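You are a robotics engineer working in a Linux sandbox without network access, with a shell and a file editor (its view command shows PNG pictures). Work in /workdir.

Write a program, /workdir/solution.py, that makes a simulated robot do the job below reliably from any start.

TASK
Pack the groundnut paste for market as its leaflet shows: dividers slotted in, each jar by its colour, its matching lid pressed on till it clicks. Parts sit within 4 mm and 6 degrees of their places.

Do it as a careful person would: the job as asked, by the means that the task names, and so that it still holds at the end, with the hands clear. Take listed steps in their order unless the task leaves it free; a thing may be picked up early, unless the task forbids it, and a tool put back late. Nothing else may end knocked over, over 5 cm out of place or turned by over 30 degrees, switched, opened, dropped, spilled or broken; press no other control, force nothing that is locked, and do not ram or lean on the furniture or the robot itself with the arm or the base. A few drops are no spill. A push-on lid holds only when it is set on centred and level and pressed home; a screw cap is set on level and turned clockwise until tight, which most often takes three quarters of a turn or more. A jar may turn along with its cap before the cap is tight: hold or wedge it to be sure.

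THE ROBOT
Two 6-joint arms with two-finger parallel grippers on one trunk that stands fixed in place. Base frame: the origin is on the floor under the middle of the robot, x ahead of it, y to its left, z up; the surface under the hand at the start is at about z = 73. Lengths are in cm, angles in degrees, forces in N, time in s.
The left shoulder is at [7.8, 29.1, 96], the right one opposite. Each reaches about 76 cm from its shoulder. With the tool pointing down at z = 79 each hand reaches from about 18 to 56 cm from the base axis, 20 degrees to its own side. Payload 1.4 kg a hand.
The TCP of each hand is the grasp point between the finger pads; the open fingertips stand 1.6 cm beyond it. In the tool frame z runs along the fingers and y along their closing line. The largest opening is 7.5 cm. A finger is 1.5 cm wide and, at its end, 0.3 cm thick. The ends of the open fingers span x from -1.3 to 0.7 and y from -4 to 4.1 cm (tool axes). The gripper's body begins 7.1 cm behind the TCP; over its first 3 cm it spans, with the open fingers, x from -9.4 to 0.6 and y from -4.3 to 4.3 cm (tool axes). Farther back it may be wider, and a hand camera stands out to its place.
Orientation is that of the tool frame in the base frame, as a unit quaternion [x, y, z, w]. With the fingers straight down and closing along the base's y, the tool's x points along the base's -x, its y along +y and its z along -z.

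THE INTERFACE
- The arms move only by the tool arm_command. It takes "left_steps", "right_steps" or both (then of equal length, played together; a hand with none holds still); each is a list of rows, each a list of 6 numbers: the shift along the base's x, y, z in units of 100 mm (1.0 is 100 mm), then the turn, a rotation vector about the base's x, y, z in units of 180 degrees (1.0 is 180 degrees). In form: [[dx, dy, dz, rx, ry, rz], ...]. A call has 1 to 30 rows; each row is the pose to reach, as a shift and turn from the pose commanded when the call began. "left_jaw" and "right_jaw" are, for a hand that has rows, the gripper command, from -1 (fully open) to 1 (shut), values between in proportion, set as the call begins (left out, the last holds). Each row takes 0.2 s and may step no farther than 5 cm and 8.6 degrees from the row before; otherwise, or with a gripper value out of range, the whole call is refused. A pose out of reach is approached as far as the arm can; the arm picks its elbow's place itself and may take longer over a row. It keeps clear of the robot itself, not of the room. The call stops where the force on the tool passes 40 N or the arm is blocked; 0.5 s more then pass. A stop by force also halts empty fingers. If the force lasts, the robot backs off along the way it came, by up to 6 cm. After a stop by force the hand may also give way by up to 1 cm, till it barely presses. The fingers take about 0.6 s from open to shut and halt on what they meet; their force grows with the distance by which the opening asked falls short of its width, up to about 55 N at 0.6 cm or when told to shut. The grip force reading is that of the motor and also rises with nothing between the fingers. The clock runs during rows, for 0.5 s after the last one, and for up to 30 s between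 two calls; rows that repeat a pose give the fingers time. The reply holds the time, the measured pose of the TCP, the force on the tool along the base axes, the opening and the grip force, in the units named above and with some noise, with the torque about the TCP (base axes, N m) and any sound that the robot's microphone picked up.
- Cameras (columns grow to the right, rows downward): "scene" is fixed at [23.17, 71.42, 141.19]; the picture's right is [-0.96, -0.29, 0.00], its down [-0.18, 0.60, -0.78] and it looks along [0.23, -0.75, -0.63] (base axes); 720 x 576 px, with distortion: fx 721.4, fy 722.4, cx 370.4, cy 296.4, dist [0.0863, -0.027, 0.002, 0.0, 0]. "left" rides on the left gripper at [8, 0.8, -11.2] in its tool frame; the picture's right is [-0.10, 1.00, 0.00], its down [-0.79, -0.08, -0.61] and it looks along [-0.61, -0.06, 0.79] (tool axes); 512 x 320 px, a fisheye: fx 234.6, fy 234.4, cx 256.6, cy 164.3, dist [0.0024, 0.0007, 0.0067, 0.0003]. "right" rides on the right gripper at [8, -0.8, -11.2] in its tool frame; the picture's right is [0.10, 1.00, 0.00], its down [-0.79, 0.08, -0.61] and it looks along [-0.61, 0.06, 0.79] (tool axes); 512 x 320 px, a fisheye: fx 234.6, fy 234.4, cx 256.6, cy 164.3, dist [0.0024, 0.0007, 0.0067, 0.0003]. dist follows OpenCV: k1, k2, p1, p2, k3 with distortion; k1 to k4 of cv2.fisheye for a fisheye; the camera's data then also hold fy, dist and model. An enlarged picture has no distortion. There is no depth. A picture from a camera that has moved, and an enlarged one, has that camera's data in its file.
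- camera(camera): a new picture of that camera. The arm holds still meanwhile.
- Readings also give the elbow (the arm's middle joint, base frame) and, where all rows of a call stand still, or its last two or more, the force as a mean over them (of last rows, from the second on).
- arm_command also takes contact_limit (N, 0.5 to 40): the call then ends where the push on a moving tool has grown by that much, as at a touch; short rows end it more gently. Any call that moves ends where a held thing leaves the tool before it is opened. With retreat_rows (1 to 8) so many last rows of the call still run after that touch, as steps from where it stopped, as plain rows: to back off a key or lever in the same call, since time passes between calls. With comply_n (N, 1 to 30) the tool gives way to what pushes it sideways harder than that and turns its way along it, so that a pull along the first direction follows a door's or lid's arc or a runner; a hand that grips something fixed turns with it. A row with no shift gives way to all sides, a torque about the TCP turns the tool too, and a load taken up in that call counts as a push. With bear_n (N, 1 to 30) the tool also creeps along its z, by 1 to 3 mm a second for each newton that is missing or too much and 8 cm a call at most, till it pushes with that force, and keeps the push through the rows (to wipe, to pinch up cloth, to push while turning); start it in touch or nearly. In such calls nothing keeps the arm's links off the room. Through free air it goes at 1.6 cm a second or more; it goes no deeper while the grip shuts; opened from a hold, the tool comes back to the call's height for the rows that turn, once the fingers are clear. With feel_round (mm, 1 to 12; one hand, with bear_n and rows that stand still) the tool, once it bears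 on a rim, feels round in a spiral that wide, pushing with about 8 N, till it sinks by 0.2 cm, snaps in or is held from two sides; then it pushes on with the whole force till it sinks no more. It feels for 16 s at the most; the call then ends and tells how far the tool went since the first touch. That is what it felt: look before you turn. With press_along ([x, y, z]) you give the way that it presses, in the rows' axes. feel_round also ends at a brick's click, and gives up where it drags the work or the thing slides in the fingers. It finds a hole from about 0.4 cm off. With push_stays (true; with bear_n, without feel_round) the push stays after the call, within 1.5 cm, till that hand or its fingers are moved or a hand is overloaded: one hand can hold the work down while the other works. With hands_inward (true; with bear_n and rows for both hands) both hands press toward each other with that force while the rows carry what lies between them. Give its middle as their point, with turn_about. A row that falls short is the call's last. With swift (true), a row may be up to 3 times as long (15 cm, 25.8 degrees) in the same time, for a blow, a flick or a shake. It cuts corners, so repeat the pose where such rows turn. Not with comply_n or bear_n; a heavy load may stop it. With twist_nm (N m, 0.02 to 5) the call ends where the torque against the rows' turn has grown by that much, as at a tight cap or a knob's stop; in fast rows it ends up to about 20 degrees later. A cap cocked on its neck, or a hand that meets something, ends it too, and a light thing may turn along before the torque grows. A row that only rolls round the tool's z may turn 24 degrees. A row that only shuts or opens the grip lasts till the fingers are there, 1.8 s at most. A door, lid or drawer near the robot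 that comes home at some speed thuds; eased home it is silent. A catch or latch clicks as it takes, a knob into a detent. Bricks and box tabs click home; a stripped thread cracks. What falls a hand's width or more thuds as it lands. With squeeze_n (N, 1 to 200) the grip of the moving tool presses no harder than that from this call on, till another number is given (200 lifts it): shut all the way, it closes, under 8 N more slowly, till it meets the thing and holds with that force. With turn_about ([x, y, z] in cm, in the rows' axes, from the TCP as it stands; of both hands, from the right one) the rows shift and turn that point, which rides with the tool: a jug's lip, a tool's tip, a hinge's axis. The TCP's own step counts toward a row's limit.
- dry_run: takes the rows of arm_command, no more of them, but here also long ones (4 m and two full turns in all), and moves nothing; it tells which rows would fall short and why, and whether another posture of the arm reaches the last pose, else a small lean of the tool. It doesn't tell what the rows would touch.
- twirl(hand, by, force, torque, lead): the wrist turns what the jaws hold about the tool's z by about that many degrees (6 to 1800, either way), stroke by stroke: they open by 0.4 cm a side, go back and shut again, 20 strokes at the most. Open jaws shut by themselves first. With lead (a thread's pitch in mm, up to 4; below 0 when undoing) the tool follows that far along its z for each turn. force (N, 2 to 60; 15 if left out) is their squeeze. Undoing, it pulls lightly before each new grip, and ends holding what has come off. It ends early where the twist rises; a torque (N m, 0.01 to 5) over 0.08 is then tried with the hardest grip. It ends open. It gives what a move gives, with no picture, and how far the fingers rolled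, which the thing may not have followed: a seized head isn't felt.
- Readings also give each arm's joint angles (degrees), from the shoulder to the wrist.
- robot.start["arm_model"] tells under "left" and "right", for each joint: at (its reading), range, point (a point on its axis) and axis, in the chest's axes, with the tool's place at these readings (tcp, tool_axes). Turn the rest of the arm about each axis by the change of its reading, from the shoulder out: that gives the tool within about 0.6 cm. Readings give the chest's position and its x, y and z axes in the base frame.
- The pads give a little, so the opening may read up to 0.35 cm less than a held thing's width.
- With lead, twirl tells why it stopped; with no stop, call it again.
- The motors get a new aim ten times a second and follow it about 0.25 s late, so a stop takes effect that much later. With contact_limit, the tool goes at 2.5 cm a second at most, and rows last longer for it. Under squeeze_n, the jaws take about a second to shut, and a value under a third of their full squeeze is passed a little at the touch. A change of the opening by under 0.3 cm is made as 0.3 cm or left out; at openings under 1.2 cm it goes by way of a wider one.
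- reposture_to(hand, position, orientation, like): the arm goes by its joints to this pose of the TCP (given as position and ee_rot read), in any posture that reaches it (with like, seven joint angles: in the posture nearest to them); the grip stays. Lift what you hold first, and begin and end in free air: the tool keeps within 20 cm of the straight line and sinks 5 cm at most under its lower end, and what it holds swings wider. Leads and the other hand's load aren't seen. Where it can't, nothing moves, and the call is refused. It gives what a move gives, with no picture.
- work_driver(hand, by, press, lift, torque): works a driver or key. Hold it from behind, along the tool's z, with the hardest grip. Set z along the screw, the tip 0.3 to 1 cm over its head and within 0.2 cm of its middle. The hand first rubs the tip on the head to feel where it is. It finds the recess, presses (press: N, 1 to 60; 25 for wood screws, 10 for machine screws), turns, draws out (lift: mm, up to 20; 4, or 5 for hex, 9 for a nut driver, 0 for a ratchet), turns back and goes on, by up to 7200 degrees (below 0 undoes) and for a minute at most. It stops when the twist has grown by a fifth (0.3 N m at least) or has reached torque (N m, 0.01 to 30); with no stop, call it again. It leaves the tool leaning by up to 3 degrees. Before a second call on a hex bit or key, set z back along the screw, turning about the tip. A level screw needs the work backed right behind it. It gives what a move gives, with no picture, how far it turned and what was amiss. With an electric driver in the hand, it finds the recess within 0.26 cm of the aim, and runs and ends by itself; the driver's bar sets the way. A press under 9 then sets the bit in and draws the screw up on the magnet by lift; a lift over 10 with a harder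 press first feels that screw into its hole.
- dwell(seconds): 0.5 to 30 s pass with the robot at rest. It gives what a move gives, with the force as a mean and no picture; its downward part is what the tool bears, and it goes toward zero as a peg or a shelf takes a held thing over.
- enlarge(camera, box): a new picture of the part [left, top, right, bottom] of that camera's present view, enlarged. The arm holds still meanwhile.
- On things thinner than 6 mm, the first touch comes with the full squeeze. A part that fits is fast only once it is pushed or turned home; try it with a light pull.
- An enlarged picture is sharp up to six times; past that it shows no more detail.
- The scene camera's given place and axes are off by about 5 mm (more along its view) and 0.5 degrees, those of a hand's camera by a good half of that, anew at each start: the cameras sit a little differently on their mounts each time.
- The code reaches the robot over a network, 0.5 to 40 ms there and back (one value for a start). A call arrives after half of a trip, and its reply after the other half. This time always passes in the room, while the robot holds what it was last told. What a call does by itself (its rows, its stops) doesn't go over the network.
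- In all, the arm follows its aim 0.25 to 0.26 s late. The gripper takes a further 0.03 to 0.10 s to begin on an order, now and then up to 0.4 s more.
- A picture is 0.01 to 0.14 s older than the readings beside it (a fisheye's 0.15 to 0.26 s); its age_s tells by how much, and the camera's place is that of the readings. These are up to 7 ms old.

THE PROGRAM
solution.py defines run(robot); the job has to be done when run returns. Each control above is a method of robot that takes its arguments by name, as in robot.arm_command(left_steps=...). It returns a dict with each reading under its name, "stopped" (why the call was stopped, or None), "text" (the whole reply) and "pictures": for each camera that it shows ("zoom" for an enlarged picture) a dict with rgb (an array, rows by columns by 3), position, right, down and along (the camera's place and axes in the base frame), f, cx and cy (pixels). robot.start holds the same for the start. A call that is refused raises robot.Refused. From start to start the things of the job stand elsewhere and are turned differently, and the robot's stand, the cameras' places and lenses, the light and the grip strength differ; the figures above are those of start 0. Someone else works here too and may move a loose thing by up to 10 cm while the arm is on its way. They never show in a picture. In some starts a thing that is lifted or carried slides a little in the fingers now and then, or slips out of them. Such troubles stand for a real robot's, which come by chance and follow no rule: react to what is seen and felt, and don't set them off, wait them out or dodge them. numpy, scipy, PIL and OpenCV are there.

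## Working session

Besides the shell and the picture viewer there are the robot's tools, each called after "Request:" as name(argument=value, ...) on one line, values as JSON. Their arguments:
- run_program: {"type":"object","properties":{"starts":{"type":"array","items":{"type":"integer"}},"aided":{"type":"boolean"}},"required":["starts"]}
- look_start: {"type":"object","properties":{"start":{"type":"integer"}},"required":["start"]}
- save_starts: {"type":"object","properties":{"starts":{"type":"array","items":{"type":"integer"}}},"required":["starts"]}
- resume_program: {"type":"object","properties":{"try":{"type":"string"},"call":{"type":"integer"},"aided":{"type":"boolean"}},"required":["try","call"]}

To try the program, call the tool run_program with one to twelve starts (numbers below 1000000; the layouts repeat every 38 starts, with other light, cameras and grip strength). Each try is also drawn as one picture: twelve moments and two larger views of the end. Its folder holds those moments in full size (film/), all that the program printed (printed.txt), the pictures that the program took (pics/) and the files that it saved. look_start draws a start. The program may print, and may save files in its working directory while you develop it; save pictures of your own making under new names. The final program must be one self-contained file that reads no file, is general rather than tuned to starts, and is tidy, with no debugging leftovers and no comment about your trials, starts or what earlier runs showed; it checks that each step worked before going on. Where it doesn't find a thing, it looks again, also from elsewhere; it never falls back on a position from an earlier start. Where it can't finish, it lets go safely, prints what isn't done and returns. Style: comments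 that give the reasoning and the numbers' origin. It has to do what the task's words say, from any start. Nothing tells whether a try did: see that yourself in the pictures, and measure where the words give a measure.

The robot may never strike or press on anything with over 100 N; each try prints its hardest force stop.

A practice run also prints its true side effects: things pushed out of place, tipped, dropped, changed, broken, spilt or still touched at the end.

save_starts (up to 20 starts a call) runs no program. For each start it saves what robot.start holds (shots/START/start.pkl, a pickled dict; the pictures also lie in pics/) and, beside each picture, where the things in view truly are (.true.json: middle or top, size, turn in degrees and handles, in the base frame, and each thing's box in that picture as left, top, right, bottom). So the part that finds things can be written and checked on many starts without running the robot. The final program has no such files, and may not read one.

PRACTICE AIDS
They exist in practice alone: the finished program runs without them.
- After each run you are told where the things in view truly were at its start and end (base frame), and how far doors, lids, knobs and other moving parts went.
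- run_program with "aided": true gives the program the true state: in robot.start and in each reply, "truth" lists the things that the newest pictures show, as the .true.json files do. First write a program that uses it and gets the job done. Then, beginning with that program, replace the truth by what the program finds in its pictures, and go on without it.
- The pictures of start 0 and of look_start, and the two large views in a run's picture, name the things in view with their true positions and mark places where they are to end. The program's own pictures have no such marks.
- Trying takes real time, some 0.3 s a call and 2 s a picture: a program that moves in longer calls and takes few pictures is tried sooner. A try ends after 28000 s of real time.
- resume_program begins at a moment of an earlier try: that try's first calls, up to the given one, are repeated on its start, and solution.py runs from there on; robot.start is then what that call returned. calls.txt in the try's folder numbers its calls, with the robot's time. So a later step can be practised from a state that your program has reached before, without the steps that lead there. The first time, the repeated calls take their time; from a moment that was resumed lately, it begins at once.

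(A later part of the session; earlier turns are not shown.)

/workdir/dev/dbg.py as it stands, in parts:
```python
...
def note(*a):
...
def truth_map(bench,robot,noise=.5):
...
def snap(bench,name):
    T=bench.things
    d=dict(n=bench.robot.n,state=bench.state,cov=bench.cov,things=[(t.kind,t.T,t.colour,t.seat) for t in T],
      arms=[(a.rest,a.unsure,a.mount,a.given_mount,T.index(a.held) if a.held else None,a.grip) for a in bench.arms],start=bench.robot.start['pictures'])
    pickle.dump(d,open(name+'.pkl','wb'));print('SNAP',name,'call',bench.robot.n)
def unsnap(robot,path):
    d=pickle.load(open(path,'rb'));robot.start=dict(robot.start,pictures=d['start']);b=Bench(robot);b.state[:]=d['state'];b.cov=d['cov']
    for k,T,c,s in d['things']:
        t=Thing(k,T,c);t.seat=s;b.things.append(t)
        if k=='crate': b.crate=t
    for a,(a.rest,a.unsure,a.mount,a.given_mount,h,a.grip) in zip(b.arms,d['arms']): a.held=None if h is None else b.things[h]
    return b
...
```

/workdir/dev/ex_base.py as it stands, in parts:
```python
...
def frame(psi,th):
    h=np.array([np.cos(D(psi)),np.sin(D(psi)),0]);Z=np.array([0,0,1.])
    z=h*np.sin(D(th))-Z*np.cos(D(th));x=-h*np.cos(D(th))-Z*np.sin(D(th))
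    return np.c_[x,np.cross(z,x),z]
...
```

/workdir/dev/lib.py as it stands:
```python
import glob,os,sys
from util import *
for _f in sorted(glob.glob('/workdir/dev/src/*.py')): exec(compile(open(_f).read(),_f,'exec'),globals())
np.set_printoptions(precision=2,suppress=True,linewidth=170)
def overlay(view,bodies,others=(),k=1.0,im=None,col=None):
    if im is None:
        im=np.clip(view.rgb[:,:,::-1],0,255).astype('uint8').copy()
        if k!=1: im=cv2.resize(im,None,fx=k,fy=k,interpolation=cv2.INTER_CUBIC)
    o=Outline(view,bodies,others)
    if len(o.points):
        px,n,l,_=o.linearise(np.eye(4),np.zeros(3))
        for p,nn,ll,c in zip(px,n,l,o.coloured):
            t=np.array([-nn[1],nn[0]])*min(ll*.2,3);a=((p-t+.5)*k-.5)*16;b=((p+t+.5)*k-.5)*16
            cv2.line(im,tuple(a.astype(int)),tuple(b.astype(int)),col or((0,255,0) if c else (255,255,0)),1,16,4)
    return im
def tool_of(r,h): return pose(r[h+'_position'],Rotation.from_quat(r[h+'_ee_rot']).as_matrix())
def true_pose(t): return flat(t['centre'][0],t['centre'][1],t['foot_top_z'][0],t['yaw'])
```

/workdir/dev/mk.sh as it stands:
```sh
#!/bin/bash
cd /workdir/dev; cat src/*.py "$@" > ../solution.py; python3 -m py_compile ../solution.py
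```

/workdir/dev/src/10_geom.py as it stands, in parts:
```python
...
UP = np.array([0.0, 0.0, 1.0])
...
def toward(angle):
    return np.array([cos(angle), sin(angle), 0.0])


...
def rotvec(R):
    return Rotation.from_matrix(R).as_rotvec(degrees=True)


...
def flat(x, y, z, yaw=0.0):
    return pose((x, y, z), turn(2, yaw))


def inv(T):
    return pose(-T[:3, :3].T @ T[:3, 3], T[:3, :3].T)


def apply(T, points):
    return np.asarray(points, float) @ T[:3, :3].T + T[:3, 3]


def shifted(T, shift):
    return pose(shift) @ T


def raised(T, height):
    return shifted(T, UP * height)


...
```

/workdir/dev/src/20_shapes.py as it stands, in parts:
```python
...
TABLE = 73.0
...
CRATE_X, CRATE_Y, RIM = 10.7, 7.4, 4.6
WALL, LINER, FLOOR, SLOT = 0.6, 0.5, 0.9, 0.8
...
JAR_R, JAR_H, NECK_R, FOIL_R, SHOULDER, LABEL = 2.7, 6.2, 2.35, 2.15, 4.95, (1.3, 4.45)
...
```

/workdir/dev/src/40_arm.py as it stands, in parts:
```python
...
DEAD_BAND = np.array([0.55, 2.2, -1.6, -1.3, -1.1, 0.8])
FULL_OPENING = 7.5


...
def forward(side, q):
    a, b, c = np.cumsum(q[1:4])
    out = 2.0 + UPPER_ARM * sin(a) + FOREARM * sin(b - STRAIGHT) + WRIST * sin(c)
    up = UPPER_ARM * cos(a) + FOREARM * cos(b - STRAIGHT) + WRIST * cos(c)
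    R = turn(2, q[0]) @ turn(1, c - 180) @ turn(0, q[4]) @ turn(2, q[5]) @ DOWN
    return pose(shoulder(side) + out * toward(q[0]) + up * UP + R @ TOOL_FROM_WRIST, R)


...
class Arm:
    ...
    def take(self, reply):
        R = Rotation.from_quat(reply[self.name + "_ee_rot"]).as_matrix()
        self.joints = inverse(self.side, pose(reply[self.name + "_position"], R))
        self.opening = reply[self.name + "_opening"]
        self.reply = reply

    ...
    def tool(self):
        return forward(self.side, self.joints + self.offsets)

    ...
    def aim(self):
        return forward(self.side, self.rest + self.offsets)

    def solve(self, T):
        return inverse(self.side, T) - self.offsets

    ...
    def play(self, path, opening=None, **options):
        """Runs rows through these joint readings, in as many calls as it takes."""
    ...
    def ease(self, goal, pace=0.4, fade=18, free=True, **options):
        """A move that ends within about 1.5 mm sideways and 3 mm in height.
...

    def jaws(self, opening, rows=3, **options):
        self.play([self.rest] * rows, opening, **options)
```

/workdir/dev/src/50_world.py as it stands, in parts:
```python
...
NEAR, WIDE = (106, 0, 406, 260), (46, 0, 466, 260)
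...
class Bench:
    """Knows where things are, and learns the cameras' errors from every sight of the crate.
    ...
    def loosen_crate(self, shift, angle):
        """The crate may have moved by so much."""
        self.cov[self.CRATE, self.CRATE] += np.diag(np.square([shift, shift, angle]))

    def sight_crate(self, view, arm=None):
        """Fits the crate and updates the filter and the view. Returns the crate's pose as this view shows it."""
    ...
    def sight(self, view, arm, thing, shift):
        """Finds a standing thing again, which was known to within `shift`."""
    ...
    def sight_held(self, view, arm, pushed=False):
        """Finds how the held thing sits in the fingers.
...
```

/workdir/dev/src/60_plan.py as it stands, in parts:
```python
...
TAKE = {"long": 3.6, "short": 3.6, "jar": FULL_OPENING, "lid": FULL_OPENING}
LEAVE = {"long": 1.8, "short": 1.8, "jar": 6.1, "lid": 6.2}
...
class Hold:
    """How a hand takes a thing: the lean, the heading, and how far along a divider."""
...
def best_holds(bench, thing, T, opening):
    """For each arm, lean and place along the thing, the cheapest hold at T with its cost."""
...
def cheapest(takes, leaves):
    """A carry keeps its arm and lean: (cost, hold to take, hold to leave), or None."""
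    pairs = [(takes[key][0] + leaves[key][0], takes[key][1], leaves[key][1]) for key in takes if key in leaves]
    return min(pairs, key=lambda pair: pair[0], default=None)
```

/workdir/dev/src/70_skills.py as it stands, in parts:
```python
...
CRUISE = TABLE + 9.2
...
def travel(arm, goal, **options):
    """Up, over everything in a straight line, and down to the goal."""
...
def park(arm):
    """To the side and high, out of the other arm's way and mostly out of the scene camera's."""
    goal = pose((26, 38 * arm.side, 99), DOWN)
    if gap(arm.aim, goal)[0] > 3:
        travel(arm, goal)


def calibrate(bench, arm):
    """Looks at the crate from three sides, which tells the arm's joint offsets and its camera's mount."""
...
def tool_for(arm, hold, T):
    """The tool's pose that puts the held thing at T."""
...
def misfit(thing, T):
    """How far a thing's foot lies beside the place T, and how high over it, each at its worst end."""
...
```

View /workdir/runs/018_start3/film.png

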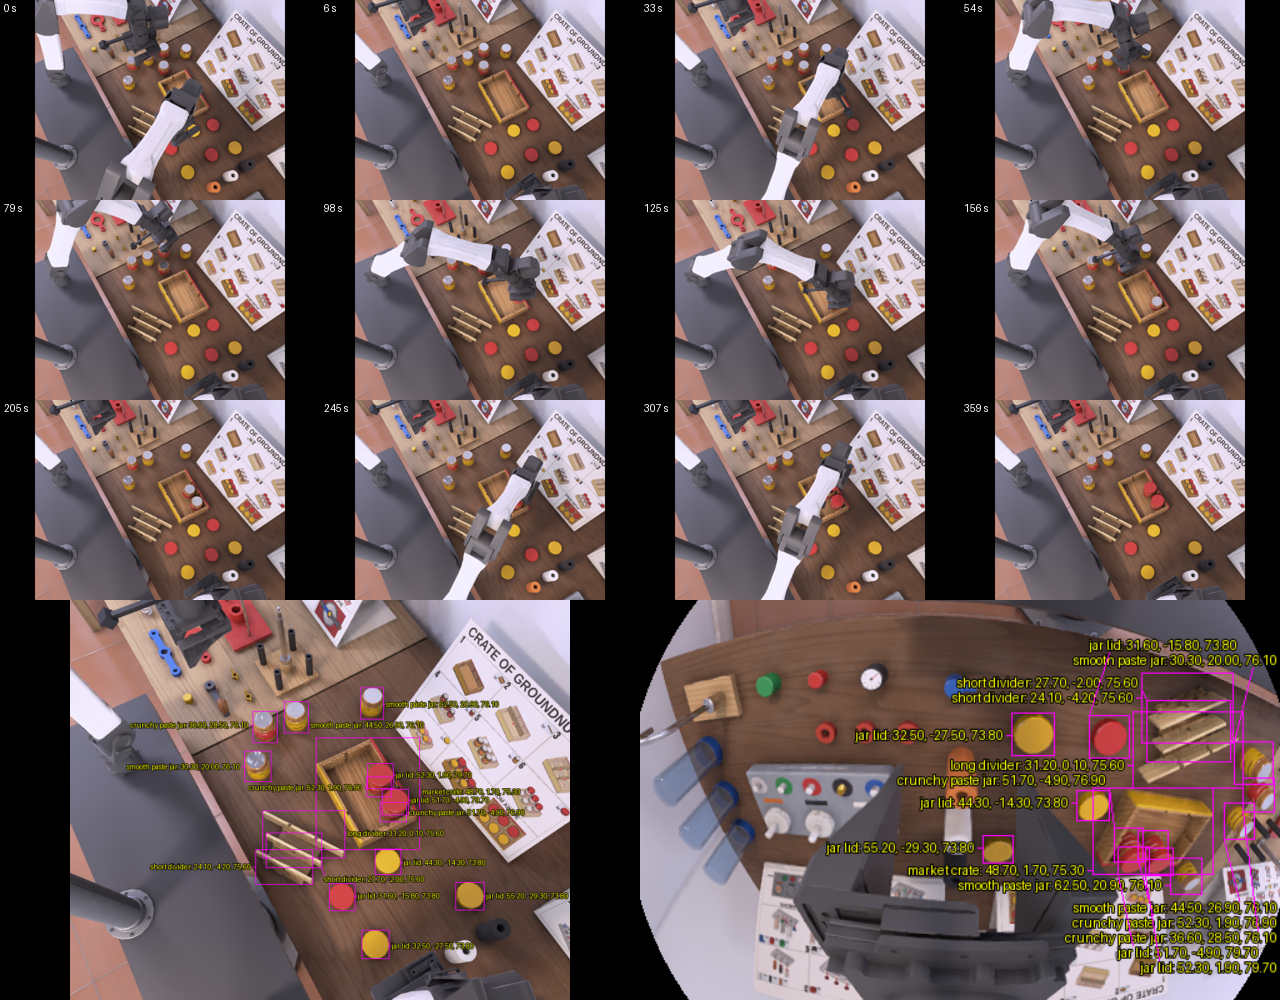

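```bash
cd /workdir/dev; cat > k1.py <<'E'
from lib import *
import pickle
def jac(side,q):
    T=forward(side,q);J=np.zeros((6,6))
    for j in range(6):
        M=forward(side,q+1e-3*np.eye(6)[j]);J[:3,j]=(M[:3,3]-T[:3,3])/100/np.radians(1e-3);J[3:,j]=rotvec(M[:3,:3]@T[:3,:3].T)/1e-3
    return J
for run in sys.argv[1:]:
    L=pickle.load(open(f'/workdir/runs/{run}/log.pkl','rb'))
    for side in (1,-1):
        X=[];Y=[]
        for s,c,q,F,M,t,n,h in L:
            if s!=side or h==2: continue
            X.append(np.radians(q-c));Y.append(jac(s,q).T@np.r_[F,M])
        X=np.array(X);Y=np.array(Y)
        for j in range(6):
            A=np.c_[X[:,j],np.ones(len(X))];k=np.linalg.lstsq(A,Y[:,j],rcond=None)[0]
            print(run,side,j,'k',k.round(2),'res',(Y[:,j]-A@k).std().round(3),'sdY',Y[:,j].std().round(3),'rangeX',np.degrees([X[:,j].min(),X[:,j].max()]).round(1))
E
python3 k1.py 018_start3 018_start6; python3 - <<'E'
import pickle,numpy as np
np.set_printoptions(precision=2,suppress=True,linewidth=200)
L=pickle.load(open('/workdir/runs/018_start3/log.pkl','rb'))
for s,c,q,F,M,t,n,h in L:
    if 225<t<275: print(t,n,h,q-c,F,M)
E
```

```text
018_start3 1 0 k [ 6.3  -0.02] res 0.272 sdY 0.272 rangeX [-0.6  0.2]
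018_start3 1 1 k [-19.14   0.65] res 0.981 sdY 1.0 rangeX [-1.8  1.8]
018_start3 1 2 k [89.73  0.36] res 1.362 sdY 1.629 rangeX [-1.3  1.6]
018_start3 1 3 k [-31.85   0.35] res 1.24 sdY 1.259 rangeX [-1.1  1.1]
018_start3 1 4 k [ 8.92 -0.01] res 0.094 sdY 0.106 rangeX [-0.5  1.3]
018_start3 1 5 k [7.87 0.  ] res 0.085 sdY 0.096 rangeX [-1.1  1. ]
018_start3 -1 0 k [23.59 -0.07] res 0.268 sdY 0.275 rangeX [-0.2  0.7]
018_start3 -1 1 k [29.99  0.4 ] res 1.413 sdY 1.471 rangeX [-2.2  1.7]
018_start3 -1 2 k [123.84   0.56] res 1.335 sdY 1.856 rangeX [-1.5  1.4]
018_start3 -1 3 k [-69.61   0.42] res 1.18 sdY 1.358 rangeX [-0.9  1.7]
018_start3 -1 4 k [ 2.77 -0.01] res 0.1 sdY 0.101 rangeX [-0.9  0.6]
018_start3 -1 5 k [ 4.87 -0.  ] res 0.074 sdY 0.081 rangeX [-1.1  1.1]
018_start6 1 0 k [4.34 0.03] res 0.228 sdY 0.229 rangeX [-0.3  0.6]
018_start6 1 1 k [20.17  0.3 ] res 0.859 sdY 0.91 rangeX [-2.6  2. ]
018_start6 1 2 k [30.01  0.12] res 1.291 sdY 1.323 rangeX [-1.8  1.6]
018_start6 1 3 k [-33.41   0.08] res 0.995 sdY 1.015 rangeX [-0.8  0.9]
018_start6 1 4 k [4.62 0.02] res 0.088 sdY 0.09 rangeX [-0.6  0.8]
018_start6 1 5 k [ 5.26 -0.  ] res 0.061 sdY 0.068 rangeX [-1.5  0.9]
018_start6 -1 0 k [-5.    0.01] res 0.2 sdY 0.204 rangeX [-0.3  1.6]
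018_start6 -1 1 k [-33.08   0.44] res 0.98 sdY 1.056 rangeX [-1.3  1.1]
018_start6 -1 2 k [0.02 0.42] res 1.973 sdY 1.973 rangeX [-0.5  1.3]
018_start6 -1 3 k [-8.31  0.17] res 1.61 sdY 1.612 rangeX [-1.   0.5]
018_start6 -1 4 k [2.35 0.01] res 0.061 sdY 0.063 rangeX [-0.5  1. ]
018_start6 -1 5 k [ 0.32 -0.14] res 0.156 sdY 0.156 rangeX [-1.1  1.2]
228.5 15 True [ 0.1  -0.04 -0.09  0.02 -0.12  0.15] [-5.7, -1.0, -0.4] [0.04, -0.09, -0.03]
229.2 1 True [ 0.04 -0.02 -0.03  0.   -0.06 -0.05] [-4.8, 0.1, 0.4] [0.02, -0.11, 0.01]
232.1 11 True [-0.01 -1.73  0.92 -0.83  0.6   0.82] [-9.7, -6.1, -0.7] [0.09, -0.04, 0.07]
232.8 1 True [ 0.02 -1.71  0.8  -0.49  0.52  0.69] [-11.2, -7.1, -1.1] [0.05, 0.01, 0.08]
233.5 1 True [ 0.02 -1.71  0.8  -0.49  0.52  0.69] [-10.3, -6.0, -1.2] [0.07, -0.08, 0.1]
239.1 22 True [ 0.06  0.14 -0.22  0.22 -0.17  0.14] [4.2, 1.9, -0.2] [0.02, 0.04, -0.01]
239.8 1 True [-0.05  0.16 -0.26  0.24  0.07  0.  ] [1.4, 1.1, -0.6] [-0.03, -0.01, -0.06]
245.3 21 True [-0.01 -0.16  0.62 -0.51 -0.03 -0.21] [-0.3, -0.1, -0.5] [-0.05, -0.06, 0.03]
246.0 1 True [-0.04 -0.13  0.45 -0.38  0.11 -0.01] [0.4, 0.5, -0.1] [-0.02, -0.01, -0.02]
251.1 20 True [ 0.07 -0.35  0.42 -0.27 -0.05 -0.02] [-5.7, -2.2, -0.7] [0.01, -0.04, 0.04]
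251.8 1 True [ 0.07 -0.35  0.42 -0.27 -0.05 -0.02] [-5.7, -1.8, -1.2] [0.03, -0.06, -0.03]
255.9 14 True [ 0.05 -0.59  0.61 -0.22  0.04  0.03] [-3.4, -2.7, -1.2] [-0.01, 0.01, -0.02]
256.6 1 True [ 0.05 -0.59  0.61 -0.22  0.04  0.03] [-6.3, -3.7, -0.1] [0.04, -0.02, 0.05]
260.6 15 True [-0.12 -0.82  0.16 -0.59  0.09 -0.02] [3.2, 0.6, 1.5] [-0.02, 0.02, -0.02]
261.3 1 True [-0.12 -0.82  0.16 -0.59  0.09 -0.02] [5.2, 2.4, 2.7] [-0.07, 0.02, 0.03]
265.2 15 True [-0.06 -1.09 -1.12  0.59  0.02  0.04] [6.3, 2.2, 3.7] [-0.02, 0.1, -0.01]
266.0 1 True [-0.06 -1.09 -1.13  0.6   0.02  0.04] [5.6, 2.2, 4.5] [-0.05, 0.13, -0.03]
270.5 18 True [-0.15 -2.14 -1.18  1.23  0.17  0.12] [1.7, 0.9, 6.1] [-0.08, 0.05, -0.02]
271.2 1 True [-0.15 -2.15 -1.2   1.25  0.17  0.12] [0.8, -0.1, 6.1] [-0.12, 0.07, -0.04]
274.5 12 True [-0.03 -0.64  0.85 -0.22  0.29  0.08] [-1.2, -0.4, 0.1] [-0.02, 0.01, 0.05]
```

```bash
cd /workdir/dev; cat > e11.py <<'E'
STIFF=np.radians([80,80,80,10,10,10])
def lean_on(arm,q,point,force):
    T=forward(arm.side,q+arm.offsets);loc=apply(inv(T),point)
    J=np.array([(apply(forward(arm.side,q+arm.offsets+.01*e),loc)-point)/100/np.radians(.01) for e in np.eye(6)])
    return J@force/STIFF
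@guarded
def run(robot):
    bench=unsnap(robot,'/workdir/runs/018_start3/s119.pkl')
    arm=bench.arms[1];lid=arm.held;jar=[t for t in bench.things if t.seat is not None][0]
    hold=Hold(arm,'lid',19,0,29)
    def look(pushed=False):
        view = arm.look(NEAR)
        crate = bench.sight_crate(view, arm)
        jar.T = crate @ jar.seat
        if not pushed:
            bench.sight(view, arm, jar, 0.15)
            jar.seat = inv(crate) @ jar.T
        bench.sight_held(view, arm, pushed)
        return flat(*apply(jar.T, JAR_H * UP))
    def lower(place, height, free=True, **options):
        arm.ease(tool_for(arm, hold, raised(place, height)), free=free, **options)
        place = look(not free)
        note("lower", height, arm.tool[:3, 3] - arm.aim[:3, 3], arm.reply[arm.name + "_wrist_force"])
        return (place, *misfit(lid, place))
    travel(arm, tool_for(arm, hold, raised(jar.T, JAR_H + 2.5)))
    place, _, _ = lower(look(), 1.5)
    place, _, _ = lower(place, 0.7)
    lower(place, -1.1, pace=0.1, fade=6, free=False)
    q0=arm.rest.copy();T0=arm.tool;p=apply(arm.tool@arm.grip,(0,0,1.5));last=np.zeros(6)
    for F in (4,8,12,16,20,24,28,32,36,20,8,0):
        d=lean_on(arm,q0,p,-F*UP)
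        arm.play([q0+last+(d-last)*min(1,(i+1)/5)+DEAD_BAND*.6*(-1)**(i//2)*(i<8) for i in range(12)]);last=d
        r=arm.reply
        print('F',F,'cmd',d,'dq',arm.joints-q0,'dp',arm.tool[:3,3]-T0[:3,3],r['right_wrist_force'],r['right_ft_torque'],r['right_opening'])
        if F in(4,36): print(r['text'])
        if F in (12,36,0): look(True);misfit(lid,place)
    arm.jaws(LEAVE["lid"]);arm.held = None
    arm.ease(raised(arm.tool, 3), pace=0.6, fade=6, free=False)
    view = arm.look(NEAR);crate = bench.sight_crate(view, arm);bench.sight(view, arm, lid, 0.3);misfit(lid, place)
E
./mk.sh dbg.py e11.py
```

```text
(no output)
```

Request:
resume_program(try="018_start3", call=119, aided=true)

```text
start 3: the program ran to its end; ended at 279 s after 24 calls; force stops 0; side effects: pc lid crunchy0 is still touched; picture: runs/019_start3/film.png
truly, at the start (base frame, cm): market crate middle [48.6, 1.6, 75.3], turned -93.0 degrees; long divider middle [31.2, 0.1, 75.6], turned -58.0 degrees; short divider middle [24.1, -4.2, 75.6], turned -58.0 degrees; short divider middle [27.7, -2.0, 75.6], turned -58.0 degrees; smooth paste jar middle [62.5, 20.9, 76.1], turned 156.0 degrees; smooth paste jar middle [44.5, 26.9, 76.1], turned -85.0 degrees; smooth paste jar middle [30.3, 20.0, 76.1], turned -36.0 degrees; crunchy paste jar middle [53.5, 26.9, 76.1], turned -110.0 degrees; crunchy paste jar middle [48.4, 18.4, 76.1], turned 114.0 degrees; crunchy paste jar middle [36.6, 28.5, 76.1], turned -174.0 degrees; jar lid middle [55.2, -29.3, 73.8], turned 49.0 degrees; jar lid middle [44.3, -14.3, 73.8], turned 5.0 degrees; jar lid middle [32.5, -27.5, 73.8], turned -172.0 degrees; jar lid middle [53.1, -16.4, 73.8], turned 11.0 degrees; jar lid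 middle [45.0, -26.7, 73.8], turned -15.0 degrees; jar lid middle [31.6, -15.8, 73.8], turned 16.0 degrees
truly, at the end (base frame, cm): market crate middle [48.6, 1.6, 75.3], turned -93.0 degrees; long divider middle [31.2, 0.1, 75.6], turned -58.0 degrees; short divider middle [24.1, -4.2, 75.6], turned -58.0 degrees; short divider middle [27.7, -2.0, 75.6], turned -58.0 degrees; smooth paste jar middle [62.5, 20.9, 76.1], turned 156.0 degrees; smooth paste jar middle [44.5, 26.9, 76.1], turned -85.0 degrees; smooth paste jar middle [30.3, 20.0, 76.1], turned -36.0 degrees; crunchy paste jar middle [50.7, -5.2, 76.9], turned -143.0 degrees; crunchy paste jar middle [51.8, 1.5, 76.9], turned 87.0 degrees; crunchy paste jar middle [36.6, 28.5, 76.1], turned -174.0 degrees; jar lid middle [55.2, -29.3, 73.8], turned 49.0 degrees; jar lid middle [44.3, -14.3, 73.8], turned 5.0 degrees; jar lid middle [32.5, -27.5, 73.8], turned -172.0 degrees; jar lid middle [50.7, -5.2, 79.6], turned 18.0 degrees; jar lid middle [45.0, -26.7, 73.8], turned -15.0 degrees; jar lid middle [31.6, -15.8, 73.8], turned 16.0 degrees
19  0.07] dq [ 0.    0.63  1.14  0.7  -0.    0.03] dp [-0.73 -0.55 -1.13] [-2.3, -1.9, 23.8] [0.2, -0.29, -0.01] 5.34
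F 32 cmd [ 0.   11.49  6.45  6.38 -0.22  0.08] dq [ 0.04  0.92  1.78  0.26  0.01 -0.03] dp [-0.95 -0.63 -1.66] [-1.2, 0.0, 25.3] [0.13, -0.27, 0.02] 5.34
  SOUND/STOP [] stopped in row 3 (right hand): the arm was blocked; the commanded pose is now the measured one 278.6
FAILED Trouble('the right arm was stopped: stopped in row 3 (right hand): the arm was blocked; the commanded pose is now the measured one') [('run', 1184), ('run', 1231), ('_p', 1138), ('play', 676)]
..........
```

```bash
cd /workdir; grep -v '^$' runs/019_start3/printed.txt | cut -c1-600 | sed -n '1,200p' | grep -v "^    \[.*crate"
```

```text
    [2] red jar score 0.58 n 120 z 0.6 [-0.12 -0.07  0.   -0.06  0.03  0.05]
    [3] held red lid score 0.96 n 45 z 0.3 [ 0.05 -0.09 -0.    0.02  0.02 -0.03]
    [5] red jar score 0.61 n 101 z 0.7 [-0.21  0.06  0.   -0.03 -0.02  0.06]
    [6] held red lid score 0.80 n 44 z 0.3 [ 0.08 -0.14 -0.   -0.02 -0.01  0.  ]
  lower 1.5 [-0.07 -0.   -0.08] [-1.3, -1.3, -1.5]
     ends [-0.11 -0.11  1.1  -0.11 -0.11  1.1 ] tilt 0.4
    [8] red jar score 0.65 n 88 z 0.7 [-0.18  0.03  0.   -0.03 -0.03  0.06]
    [9] held red lid score 0.92 n 46 z 0.3 [ 0.07 -0.12  0.    0.    0.    0.  ]
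  lower 0.7 [-0.07 -0.02  0.02] [2.1, 1.3, 0.7]
     ends [-0.09  0.01  0.67 -0.09  0.01  0.67] tilt 0.2
    [11] held red lid score 0.94 n 46 z 0.2 [ 0.36 -0.65  0.    0.    0.    0.  ]
  lower -1.1 [-0.16  0.04  0.08] [0.1, 1.5, 0.1]
     ends [-0.08  0.03 -1.02 -0.08  0.03 -1.02] tilt 0.7
F 4 cmd [-0.    1.44  0.81  0.79 -0.02  0.01] dq [ 0.07 -0.07  0.97 -0.11 -0.02  0.02] dp [-0.25 -0.2  -0.48] [-4.8, -3.9, 1.6] [0.03, -0.1, 0.03] 5.34
clock: 256.0
left_position: [27.14, 37.43, 99.37]
left_ee_rot: [-0.018, 1.0, 0.002, 0.024]
left_wrist_force: [0.7, 0.6, -1.2]
left_mean force: [1.42, -0.18, -1.11]
left_ft_torque: [0.06, 0.0, 0.07]
left_opening: 6.08
left_gripper_force: 0.0
left_joint angles: [-16.9, -3.7, 0.0, 104.6, 76.3, 89.5, -14.7]
left_elbow: [6.3, 30.09, 122.29]
right_position: [50.65, -5.28, 80.73]
right_ee_rot: [-0.216, 0.966, 0.035, 0.135]
right_wrist_force: [-4.8, -3.9, 1.6]
right_mean force: [-3.85, -2.07, 1.23]
right_ft_torque: [0.03, -0.1, 0.03]
right_opening: 5.34
right_gripper_force: 31.0
right_joint angles: [28.8, 56.4, 0.0, 60.0, 47.6, 90.5, 3.6]
right_elbow: [27.0, -18.39, 110.59]
right joints allow a turn about the tool's z of: [110.0, -120.0]
chest position: [0.01, 0.02, 96.0]
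chest axes: [[1.0, 0.0, 0.0], [0.0, 1.0, 0.0], [0.0, 0.0, 1.0]]
F 8 cmd [-0.    2.87  1.61  1.59 -0.05  0.02] dq [ 0.01  0.06  0.92 -0.03 -0.1  -0.05] dp [-0.25 -0.28 -0.57] [-6.7, -3.8, 5.4] [0.07, -0.14, -0.01] 5.34
F 12 cmd [-0.    4.31  2.42  2.38 -0.07  0.03] dq [ 0.1   0.29  0.67  0.24 -0.15 -0.02] dp [-0.32 -0.25 -0.66] [0.3, -0.1, 10.8] [0.05, -0.1, 0.04] 5.34
    [13] held red lid score 0.88 n 34 z 0.3 [ 0.13 -0.24  0.   -0.   -0.01 -0.01]
     ends [-0.53 -0.23 -1.6  -0.53 -0.23 -1.6 ] tilt 0.2
  SOUND/STOP ['heard: snap'] None 265.9
F 16 cmd [ 0.    5.74  3.23  3.19 -0.11  0.04] dq [ 0.07  0.35  0.92  0.14 -0.08  0.  ] dp [-0.38 -0.31 -0.76] [-3.7, -2.0, 13.9] [0.2, -0.22, 0.02] 5.34
F 20 cmd [ 0.    7.18  4.03  3.98 -0.14  0.05] dq [ 0.05  0.38  1.06  0.19 -0.01  0.02] dp [-0.47 -0.36 -0.86] [-4.9, -1.7, 15.8] [0.07, -0.08, 0.0] 5.34
F 24 cmd [ 0.    8.61  4.84  4.78 -0.17  0.06] dq [0.01 0.3  1.32 0.14 0.03 0.02] dp [-0.54 -0.42 -0.91] [-1.0, -0.5, 20.6] [0.1, -0.11, 0.01] 5.34
F 28 cmd [ 0.   10.05  5.65  5.58 -0.19  0.07] dq [ 0.    0.63  1.14  0.7  -0.    0.03] dp [-0.73 -0.55 -1.13] [-2.3, -1.9, 23.8] [0.2, -0.29, -0.01] 5.34
F 32 cmd [ 0.   11.49  6.45  6.38 -0.22  0.08] dq [ 0.04  0.92  1.78  0.26  0.01 -0.03] dp [-0.95 -0.63 -1.66] [-1.2, 0.0, 25.3] [0.13, -0.27, 0.02] 5.34
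  SOUND/STOP [] stopped in row 3 (right hand): the arm was blocked; the commanded pose is now the measured one 278.6
FAILED Trouble('the right arm was stopped: stopped in row 3 (right hand): the arm was blocked; the commanded pose is now the measured one') [('run', 1184), ('run', 1231), ('_p', 1138), ('play', 676)]
..........
```

```bash
cd /workdir/dev; python3 - <<'E'
p='src/40_arm.py'; s=open(p).read()
s=s.replace('''FULL_OPENING = 7.5
''','''# The joints are springs; these rates (N m per degree) make the read force match the one asked for.
STIFFNESS = np.radians([80.0, 80.0, 80.0, 10.0, 10.0, 10.0])
FULL_OPENING = 7.5
''')
s=s.replace('''    def jaws(self''','''    def bear(self, steps, point, swing=1.0):
        """Dithered rows through (tool pose, downward force in N) at a point of the tool's frame.

        Merely aiming lower would make the soft arm slide outward on what it meets.
        Here each joint's spring is wound by just its share of a vertical force.
        """
        path = []
        for T, force in steps:
            q = self.solve(T)
            drops = [apply(T, point)[2] - apply(forward(self.side, q + self.offsets + 0.01 * e), point)[2] for e in np.eye(6)]
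            path.append(q + np.array(drops) / 100 / np.radians(0.01) * force / STIFFNESS)
        self.play([q + DEAD_BAND * swing * (-1) ** (i // 2) for i, q in enumerate(path)] + path[-1:])

    def jaws(self''')
open(p,'w').write(s)
E
cat > e12.py <<'E'
def true_rel(robot_reply):
    pass
@guarded
def run(robot):
    bench=Bench(robot)
    for a in bench.arms: park(a)
    truth_map(bench,robot)
    T=bench.things;thing=[t for t in T if t.kind=='long'][0];seat=flat(0,0,FLOOR)
    c,a,hold=cheapest(best_holds(bench,thing,thing.T,TAKE[thing.kind]),best_holds(bench,thing,bench.crate.T@seat,LEAVE[thing.kind]))
    arm=a.arm;print('PLAN',arm.name,a.tilt,a.along,a.heading,hold.heading)
    calibrate(bench,arm);take(bench,thing,a)
    def look(pushed=False):
        view = arm.look(NEAR)
        crate = bench.sight_crate(view, arm)
        bench.sight_held(view, arm, pushed)
        return crate @ seat
    TOP=RIM-FLOOR
    travel(arm, tool_for(arm, hold, raised(bench.crate.T @ seat, CRUISE - TABLE - FLOOR)))
    place=look();arm.ease(tool_for(arm, hold, raised(place, TOP+1.3)),pace=.8);place=look()
    snap(bench,'hover')
    for trial in range(12):
        F=(1.5,2.5,4)[trial%3]
        arm.ease(tool_for(arm, hold, raised(place, TOP+.9)),pace=.8);place=look();print('TRIAL',trial,'F',F);misfit(thing,place)
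        C=tool_for(arm, hold, raised(place, TOP));pt=apply(arm.grip,(0,0,0))
        def rep(n):
            d=(arm.tool@arm.grip)[:3,3]-(C@arm.grip)[:3,3];print('  after',n,place[:3,:3].T@d,arm.reply[arm.name+'_wrist_force'])
            bench.loosen_crate(.15,.5);p=look(True);return misfit(thing,p)[1],p
        arm.bear([(C,f) for f in np.r_[np.linspace(-1.5,-1.5,4),np.linspace(-1.5,F,14),[F]*4]],pt)
        h,p=rep('push')
        for k in range(3):
            if h<TOP-.3: break
            ts=(np.arange(28)+28*k)/28
            arm.bear([(shifted(C,(.1+.2*t)*toward(360*t*1.3)),F) for t in ts],pt)
            h,p=rep('spiral')
        print('RESULT',F,h<TOP-.3,k)
        if h<TOP-.3:
            D=tool_for(arm,hold,p)
            arm.bear([(raised(D,z),2) for z in np.r_[np.linspace(TOP,0,16),[0]*6]],pt)
            bench.loosen_crate(.15,.5);p=look(True);misfit(thing,p)
        place=p
        arm.ease(tool_for(arm, hold, raised(place, TOP+1.3)),pace=.5,fade=4,free=False);bench.loosen_crate(.15,.5);place=look(True)
        print('  pivot',rotvec(arm.grip[:3,:3]))
E
./mk.sh dbg.py e12.py
```

```text
(no output)
```

Request:
run_program(starts=[3,6], aided=true)

```text
start 3: the program ran to its end; ended at 422 s after 213 calls; force stops 0; side effects: pc long is still touched; picture: runs/020_start3/film.png
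truly, at the start (base frame, cm): market crate middle [48.6, 1.6, 75.3], turned -93.0 degrees; long divider middle [31.2, 0.1, 75.6], turned -58.0 degrees; short divider middle [24.1, -4.2, 75.6], turned -58.0 degrees; short divider middle [27.7, -2.0, 75.6], turned -58.0 degrees; smooth paste jar middle [62.5, 20.9, 76.1], turned 156.0 degrees; smooth paste jar middle [44.5, 26.9, 76.1], turned -85.0 degrees; smooth paste jar middle [30.3, 20.0, 76.1], turned -36.0 degrees; crunchy paste jar middle [53.5, 26.9, 76.1], turned -110.0 degrees; crunchy paste jar middle [48.4, 18.4, 76.1], turned 114.0 degrees; crunchy paste jar middle [36.6, 28.5, 76.1], turned -174.0 degrees; jar lid middle [55.2, -29.3, 73.8], turned 49.0 degrees; jar lid middle [44.3, -14.3, 73.8], turned 5.0 degrees; jar lid middle [32.5, -27.5, 73.8], turned -172.0 degrees; jar lid middle [53.1, -16.4, 73.8], turned 11.0 degrees; jar lid middle [45.0, -26.7, 73.8], turned -15.0 degrees; jar lid middle [31.6, -15.8, 73.8], turned 16.0 degrees
truly, at the end (base frame, cm): market crate middle [40.5, 6.9, 75.3], turned -89.0 degrees; long divider middle [40.5, 6.9, 80.6], turned -90.0 degrees; short divider middle [22.4, -4.3, 75.6], turned -53.0 degrees; short divider middle [25.7, -1.7, 75.6], turned -53.0 degrees; smooth paste jar middle [62.5, 20.9, 76.1], turned 156.0 degrees; smooth paste jar middle [44.5, 26.9, 76.1], turned -85.0 degrees; smooth paste jar middle [30.3, 20.0, 76.1], turned -36.0 degrees; crunchy paste jar middle [53.5, 26.9, 76.1], turned -110.0 degrees; crunchy paste jar middle [48.3, 20.2, 76.1], turned 110.0 degrees; crunchy paste jar middle [36.6, 28.5, 76.1], turned -174.0 degrees; jar lid middle [55.2, -29.3, 73.8], turned 49.0 degrees; jar lid middle [44.3, -14.3,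 73.8], turned 5.0 degrees; jar lid middle [32.5, -27.5, 73.8], turned -172.0 degrees; jar lid middle [53.1, -16.4, 73.8], turned 11.0 degrees; jar lid middle [45.0, -26.7, 73.8], turned -15.0 degrees; jar lid middle [31.6, -15.8, 73.8], turned 16.0 degrees
0.1 [-0.21  0.01  0.   -0.    0.    0.  ]
     ends [ 0.49 -0.42  3.28  0.47 -1.28  3.81] tilt 1.7
  after spiral [ 0.83 -0.09 -0.31] [-6.7, 4.5, 1.3]
    [123] crate score 0.70 n 445 z 2.8 [-0.02  0.09  0.12 -0.25  0.54 -0.03]
    [124] held long divider score 0.53 n 52 z 0.2 [-0.27  0.01  0.02 -0.   -0.01  0.  ]
     ends [ 1.63  0.51  3.11  1.6  -0.33  3.85] tilt 2.2
RESULT 4 False 2
    [125] crate score 0.70 n 479 z 0.7 [ 0.01  0.   -0.15 -0.06 -0.07  0.05]
    [126] held long divider score 0.49 n 46 z 0.1 [-0.04 -0.   -0.01 -0.    0.    0.  ]
  pivot [   0.7  -172.4    -0.05]
..........

start 6: the program ran to its end; ended at 417 s after 213 calls; force stops 0; side effects: pc long is still touched; picture: runs/020_start6/film.png
truly, at the start (base frame, cm): market crate middle [39.7, 12.0, 75.3], turned -87.0 degrees; long divider middle [26.0, 10.4, 75.6], turned -80.0 degrees; short divider middle [17.7, 9.0, 75.6], turned -80.0 degrees; short divider middle [21.8, 9.7, 75.6], turned -80.0 degrees; smooth paste jar middle [55.0, 14.1, 76.1], turned 172.0 degrees; smooth paste jar middle [40.6, 35.7, 76.1], turned -85.0 degrees; smooth paste jar middle [26.2, 25.5, 76.1], turned -31.0 degrees; crunchy paste jar middle [54.4, 24.5, 76.1], turned 58.0 degrees; crunchy paste jar middle [40.6, 27.8, 76.1], turned -83.0 degrees; crunchy paste jar middle [26.7, 34.5, 76.1], turned -77.0 degrees; jar lid middle [52.2, -14.8, 73.8], turned -61.0 degrees; jar lid middle [36.3, -3.9, 73.8], turned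 -91.0 degrees; jar lid middle [32.0, -14.1, 73.8], turned 92.0 degrees; jar lid middle [55.5, -4.7, 73.8], turned -154.0 degrees; jar lid middle [40.1, -11.4, 73.8], turned -6.0 degrees; jar lid middle [26.1, -5.9, 73.8], turned -85.0 degrees
truly, at the end (base frame, cm): market crate middle [34.4, 13.5, 75.3], turned -89.0 degrees; long divider middle [34.3, 13.6, 80.6], turned -89.0 degrees; short divider middle [16.5, 9.6, 75.6], turned -85.0 degrees; short divider middle [20.7, 10.0, 75.6], turned -85.0 degrees; smooth paste jar middle [55.0, 14.1, 76.1], turned 172.0 degrees; smooth paste jar middle [40.6, 35.7, 76.1], turned -85.0 degrees; smooth paste jar middle [25.0, 26.8, 76.1], turned -33.0 degrees; crunchy paste jar middle [54.4, 24.5, 76.1], turned 58.0 degrees; crunchy paste jar middle [40.6, 27.8, 76.1], turned -83.0 degrees; crunchy paste jar middle [26.7, 34.5, 76.1], turned -77.0 degrees; jar lid middle [52.2, -14.8, 73.8], turned -61.0 degrees; jar lid middle [36.3, -3.9, 73.8], turned -91.0 degrees; jar lid middle [32.0, -14.1, 73.8], turned 92.0 degrees; jar lid middle [55.5, -4.7, 73.8], turned -154.0 degrees; jar lid middle [40.1, -11.4, 73.8], turned -6.0 degrees; jar lid middle [26.1, -5.9, 73.8], turned -85.0 degrees
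0.5 [-0.12 -0.    0.02  0.01 -0.03 -0.  ]
     ends [-0.59 -1.32  3.78 -0.61 -1.3   3.04] tilt 2.4
  after spiral [-0.12 -0.85 -0.47] [-5.6, 2.8, 0.8]
    [121] crate score 0.80 n 460 z 1.3 [-0.05 -0.    0.62  0.11 -0.16  0.01]
    [122] held long divider score 0.60 n 52 z 0.5 [ 0.18  0.    0.    0.   -0.02  0.  ]
     ends [-0.37 -0.73  3.73 -0.39 -0.94  2.83] tilt 3.1
RESULT 4 False 2
    [123] crate score 0.81 n 495 z 0.5 [-0.09 -0.03  0.14  0.02 -0.06  0.01]
    [124] held long divider score 0.64 n 55 z 0.2 [-0.03 -0.   -0.02  0.   -0.01  0.  ]
  pivot [  -0.01 -168.69   -0.  ]
..........
```

```bash
cd /workdir; for s in 3 6; do grep -v '^$' runs/020_start$s/printed.txt | grep -v "^    \[" | grep -v calibrated | cut -c1-120 | sed -n '2,62p' | awk '/after/{printf "%s",$0;next}{print}'; grep RESULT runs/020_start$s/printed.txt | tr '\n' ';'; done
```

```text
PLAN left 19 0.0 -58.00000000000001 -93.0
  take miss [-0.12  0.1  -0.19] [-50.31  31.9  113.1   14.32  -3.24  -5.13] [-50.37  32.02 113.33  14.07  -3.07  -5.2 ] 
  grip 0.51 53.0
SNAP hover call 37
TRIAL 0 F 1.5
     ends [ 0.17 -0.34  4.42  0.17 -0.35  4.41] tilt 0.5
  after push [ 0.16  0.32 -0.22] [8.7, -4.3, 0.6]     ends [0.34 0.16 3.37 0.34 0.3  3.65] tilt 0.8
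  after spiral [-0.49 -0.55 -0.17] [0.9, -1.5, 0.1]     ends [ 0.03 -0.38  3.45  0.03 -0.66  3.71] tilt 0.9
  after spiral [-0.26 -0.75 -0.24] [-6.4, 5.2, -1.9]     ends [ 0.26 -0.27  3.38  0.26 -0.56  3.68] tilt 0.9
  after spiral [ 0.55  0.03 -0.28] [-8.8, 5.0, -1.2]     ends [1.72 0.56 3.06 1.69 0.18 4.04] tilt 2.8
RESULT 1.5 False 2
  pivot [   0.51 -164.84   -0.07]
TRIAL 1 F 2.5
     ends [0.17 0.15 5.02 0.17 0.19 5.09] tilt 0.5
  after push [-0.07 -0.16 -1.14] [8.2, -5.1, -0.5]     ends [ 0.1  -0.15  2.45  0.1  -0.1   2.46] tilt 0.8
RESULT 2.5 True 0
     ends [ 0.21 -0.06 -0.27  0.21 -0.01 -0.21] tilt 1.1
  pivot [   0.51 -165.91   -0.06]
TRIAL 2 F 4
     ends [-0.01 -0.07  4.81 -0.01  0.01  4.81] tilt 0.0
  after push [-0.26 -0.45 -2.03] [6.6, -4.9, -1.6]     ends [ 0.04 -0.14  1.92  0.04 -0.1   1.41] tilt 2.2
RESULT 4 True 0
     ends [ 0.2  -0.06 -0.24  0.2  -0.03 -0.27] tilt 1.0
  pivot [   0.52 -165.85   -0.06]
TRIAL 3 F 1.5
     ends [ 0.07 -0.09  4.41  0.07 -0.07  4.39] tilt 0.1
  after push [ 0.01  0.03 -0.38] [1.8, -0.2, -1.2]     ends [ 0.14 -0.13  3.31  0.14  0.04  3.46] tilt 0.6
  after spiral [-0.55 -0.58 -0.37] [-3.7, 2.6, -0.3]     ends [ 0.   -0.17  3.37  0.   -0.11  3.38] tilt 0.8
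RESULT 1.5 True 1
     ends [ 0.16 -0.06 -0.2   0.16 -0.01 -0.31] tilt 1.0
  pivot [   0.53 -166.49   -0.06]
TRIAL 4 F 2.5
     ends [ 0.12 -0.08  4.61  0.12 -0.03  4.63] tilt 0.1
  after push [-0.03 -0.23 -1.12] [7.0, -3.3, -0.5]     ends [ 0.06 -0.14  2.67  0.06 -0.1   2.53] tilt 0.9
RESULT 2.5 True 0
     ends [ 0.13 -0.05 -0.15  0.13 -0.03 -0.39] tilt 1.2
  pivot [   0.51 -166.46   -0.06]
TRIAL 5 F 4
     ends [ 0.01 -0.32  4.3   0.01 -0.35  4.26] tilt 0.6
  after push [-0.21 -0.22 -1.2 ] [5.4, -3.7, -0.7]     ends [ 0.12 -0.09  2.65  0.12 -0.03  2.45] tilt 1.2
RESULT 4 True 0
     ends [ 0.13 -0.07 -0.15  0.13 -0.03 -0.4 ] tilt 1.4
  pivot [   0.57 -166.36   -0.07]
TRIAL 6 F 1.5
     ends [-0.08 -0.08  4.76 -0.08  0.    4.71] tilt 0.2
  after push [ 0.26  0.33 -0.07] [3.2, -1.8, -0.7]     ends [0.41 0.13 3.61 0.4  0.26 3.74] tilt 0.4
  after spiral [-0.42 -0.44 -0.34] [-3.8, 1.4, -0.5]     ends [ 0.19 -0.2   3.41  0.19 -0.59  3.44] tilt 0.8
  after spiral [-0.23 -1.07 -0.26] [-4.1, 3.6, -1.1]     ends [ 0.59 -0.52  3.45  0.59 -1.08  3.49] tilt 0.9
RESULT 1.5 False 2;RESULT 2.5 True 0;RESULT 4 True 0;RESULT 1.5 True 1;RESULT 2.5 True 0;RESULT 4 True 0;RESULT 1.5 False 2;RESULT 2.5 True 0;RESULT 4 True 0;RESULT 1.5 False 2;RESULT 2.5 True 0;RESULT 4 False 2;PLAN left 12 0.0 -80.0 -87.0
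  take miss [ 0.16 -0.02 -0.08] [-47.27  19.23 134.36  14.94  -5.67 -32.56] [-47.3   19.54 134.03  14.96  -5.52 -32.47] 
  grip 0.51 59.4
SNAP hover call 37
TRIAL 0 F 1.5
     ends [ 0.02 -0.08  4.48  0.02 -0.1   4.56] tilt 0.3
  after push [ 0.   -0.2  -0.54] [1.9, -0.5, -1.7]     ends [ 0.08 -0.02  3.13  0.08  0.05  3.11] tilt 0.7
RESULT 1.5 True 0
     ends [ 0.1  -0.02 -0.14  0.1   0.03  0.1 ] tilt 1.2
  pivot [   0.06 -169.42   -0.01]
TRIAL 1 F 2.5
     ends [0.12 0.05 4.72 0.12 0.01 4.78] tilt 0.3
  after push [-0.64 -0.61 -0.29] [5.9, -3.5, 3.0]     ends [-0.79 -0.85  3.77 -0.8  -0.58  3.09] tilt 2.6
  after spiral [-0.96 -0.87 -0.25] [-3.9, 1.3, 0.3]     ends [-1.03 -0.86  3.75 -1.05 -1.02  3.13] tilt 2.2
  after spiral [-0.4  -1.31 -0.18] [-5.0, 3.5, 1.4]     ends [-0.68 -1.11  3.92 -0.69 -1.42  3.23] tilt 2.1
  after spiral [ 0.04 -0.46 -0.27] [-3.6, 2.1, 0.0]     ends [-0.55 -0.4   3.65 -0.56 -0.84  3.22] tilt 1.6
RESULT 2.5 False 2
  pivot [  -0.04 -168.59    0.  ]
TRIAL 2 F 4
     ends [-0.01 -0.18  4.7  -0.01 -0.26  4.77] tilt 0.2
  after push [-0.24 -0.58 -1.16] [4.3, -1.7, -1.8]     ends [ 0.12 -0.07  2.5   0.12 -0.01  2.45] tilt 1.6
RESULT 4 True 0
     ends [ 0.11 -0.04 -0.1   0.11  0.03 -0.01] tilt 1.3
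  pivot [   0.1  -168.89   -0.01]
TRIAL 3 F 1.5
     ends [ 0.04 -0.01  4.67  0.03 -0.08  4.72] tilt 0.2
  after push [-0.08 -0.25 -0.88] [4.1, -2.4, -3.1]     ends [ 0.03 -0.05  2.83  0.03  0.04  2.79] tilt 0.6
RESULT 1.5 True 0
     ends [ 0.05 -0.02 -0.05  0.05  0.01 -0.1 ] tilt 1.2
  pivot [   0.16 -169.2    -0.02]
TRIAL 4 F 2.5
     ends [-0.1  -0.2   4.48 -0.1  -0.25  4.45] tilt 0.2
  after push [-0.01 -0.21 -0.58] [5.2, -2.4, -1.4]     ends [ 0.03 -0.03  3.2   0.03  0.02  3.04] tilt 1.1
RESULT 2.5 True 0
     ends [ 0.08 -0.03 -0.07  0.08 -0.02 -0.12] tilt 1.3
  pivot [   0.2  -168.98   -0.02]
TRIAL 5 F 4
     ends [-0.04  0.2   4.75 -0.04  0.21  4.86] tilt 0.6
  after push [-0.45 -0.58 -0.41] [5.5, -3.7, 1.9]     ends [-0.5  -0.81  3.75 -0.53 -0.49  2.85] tilt 2.8
  after spiral [-1.13 -1.11 -0.43] [-5.7, 3.7, 1.4]     ends [-1.   -1.    3.65 -1.01 -1.02  3.01] tilt 2.2
  after spiral [-0.82 -1.6  -0.48] [-5.5, 2.8, -0.5]     ends [-0.75 -1.32  3.58 -0.77 -1.45  2.89] tilt 2.4
  after spiral [-0.33 -1.01 -0.64] [-3.0, 0.5, 0.3]     ends [-0.5  -0.99  3.52 -0.52 -1.29  2.57] tilt 3.5
RESULT 4 False 2
  pivot [  -0.07 -168.53    0.01]
TRIAL 6 F 1.5
     ends [-0.07  0.09  4.64 -0.07  0.03  4.66] tilt 0.2
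  after push [-0.12  0.04 -0.33] [4.5, -3.2, 0.0]     ends [-0.32 -0.12  3.44 -0.32  0.03  3.29] tilt 0.8
  after spiral [-0.95 -0.63 -0.11] [-3.7, 2.2, 0.1]RESULT 1.5 True 0;RESULT 2.5 False 2;RESULT 4 True 0;RESULT 1.5 True 0;RESULT 2.5 True 0;RESULT 4 False 2;RESULT 1.5 False 2;RESULT 2.5 True 0;RESULT 4 True 0;RESULT 1.5 True 0;RESULT 2.5 True 0;RESULT 4 False 2;
```

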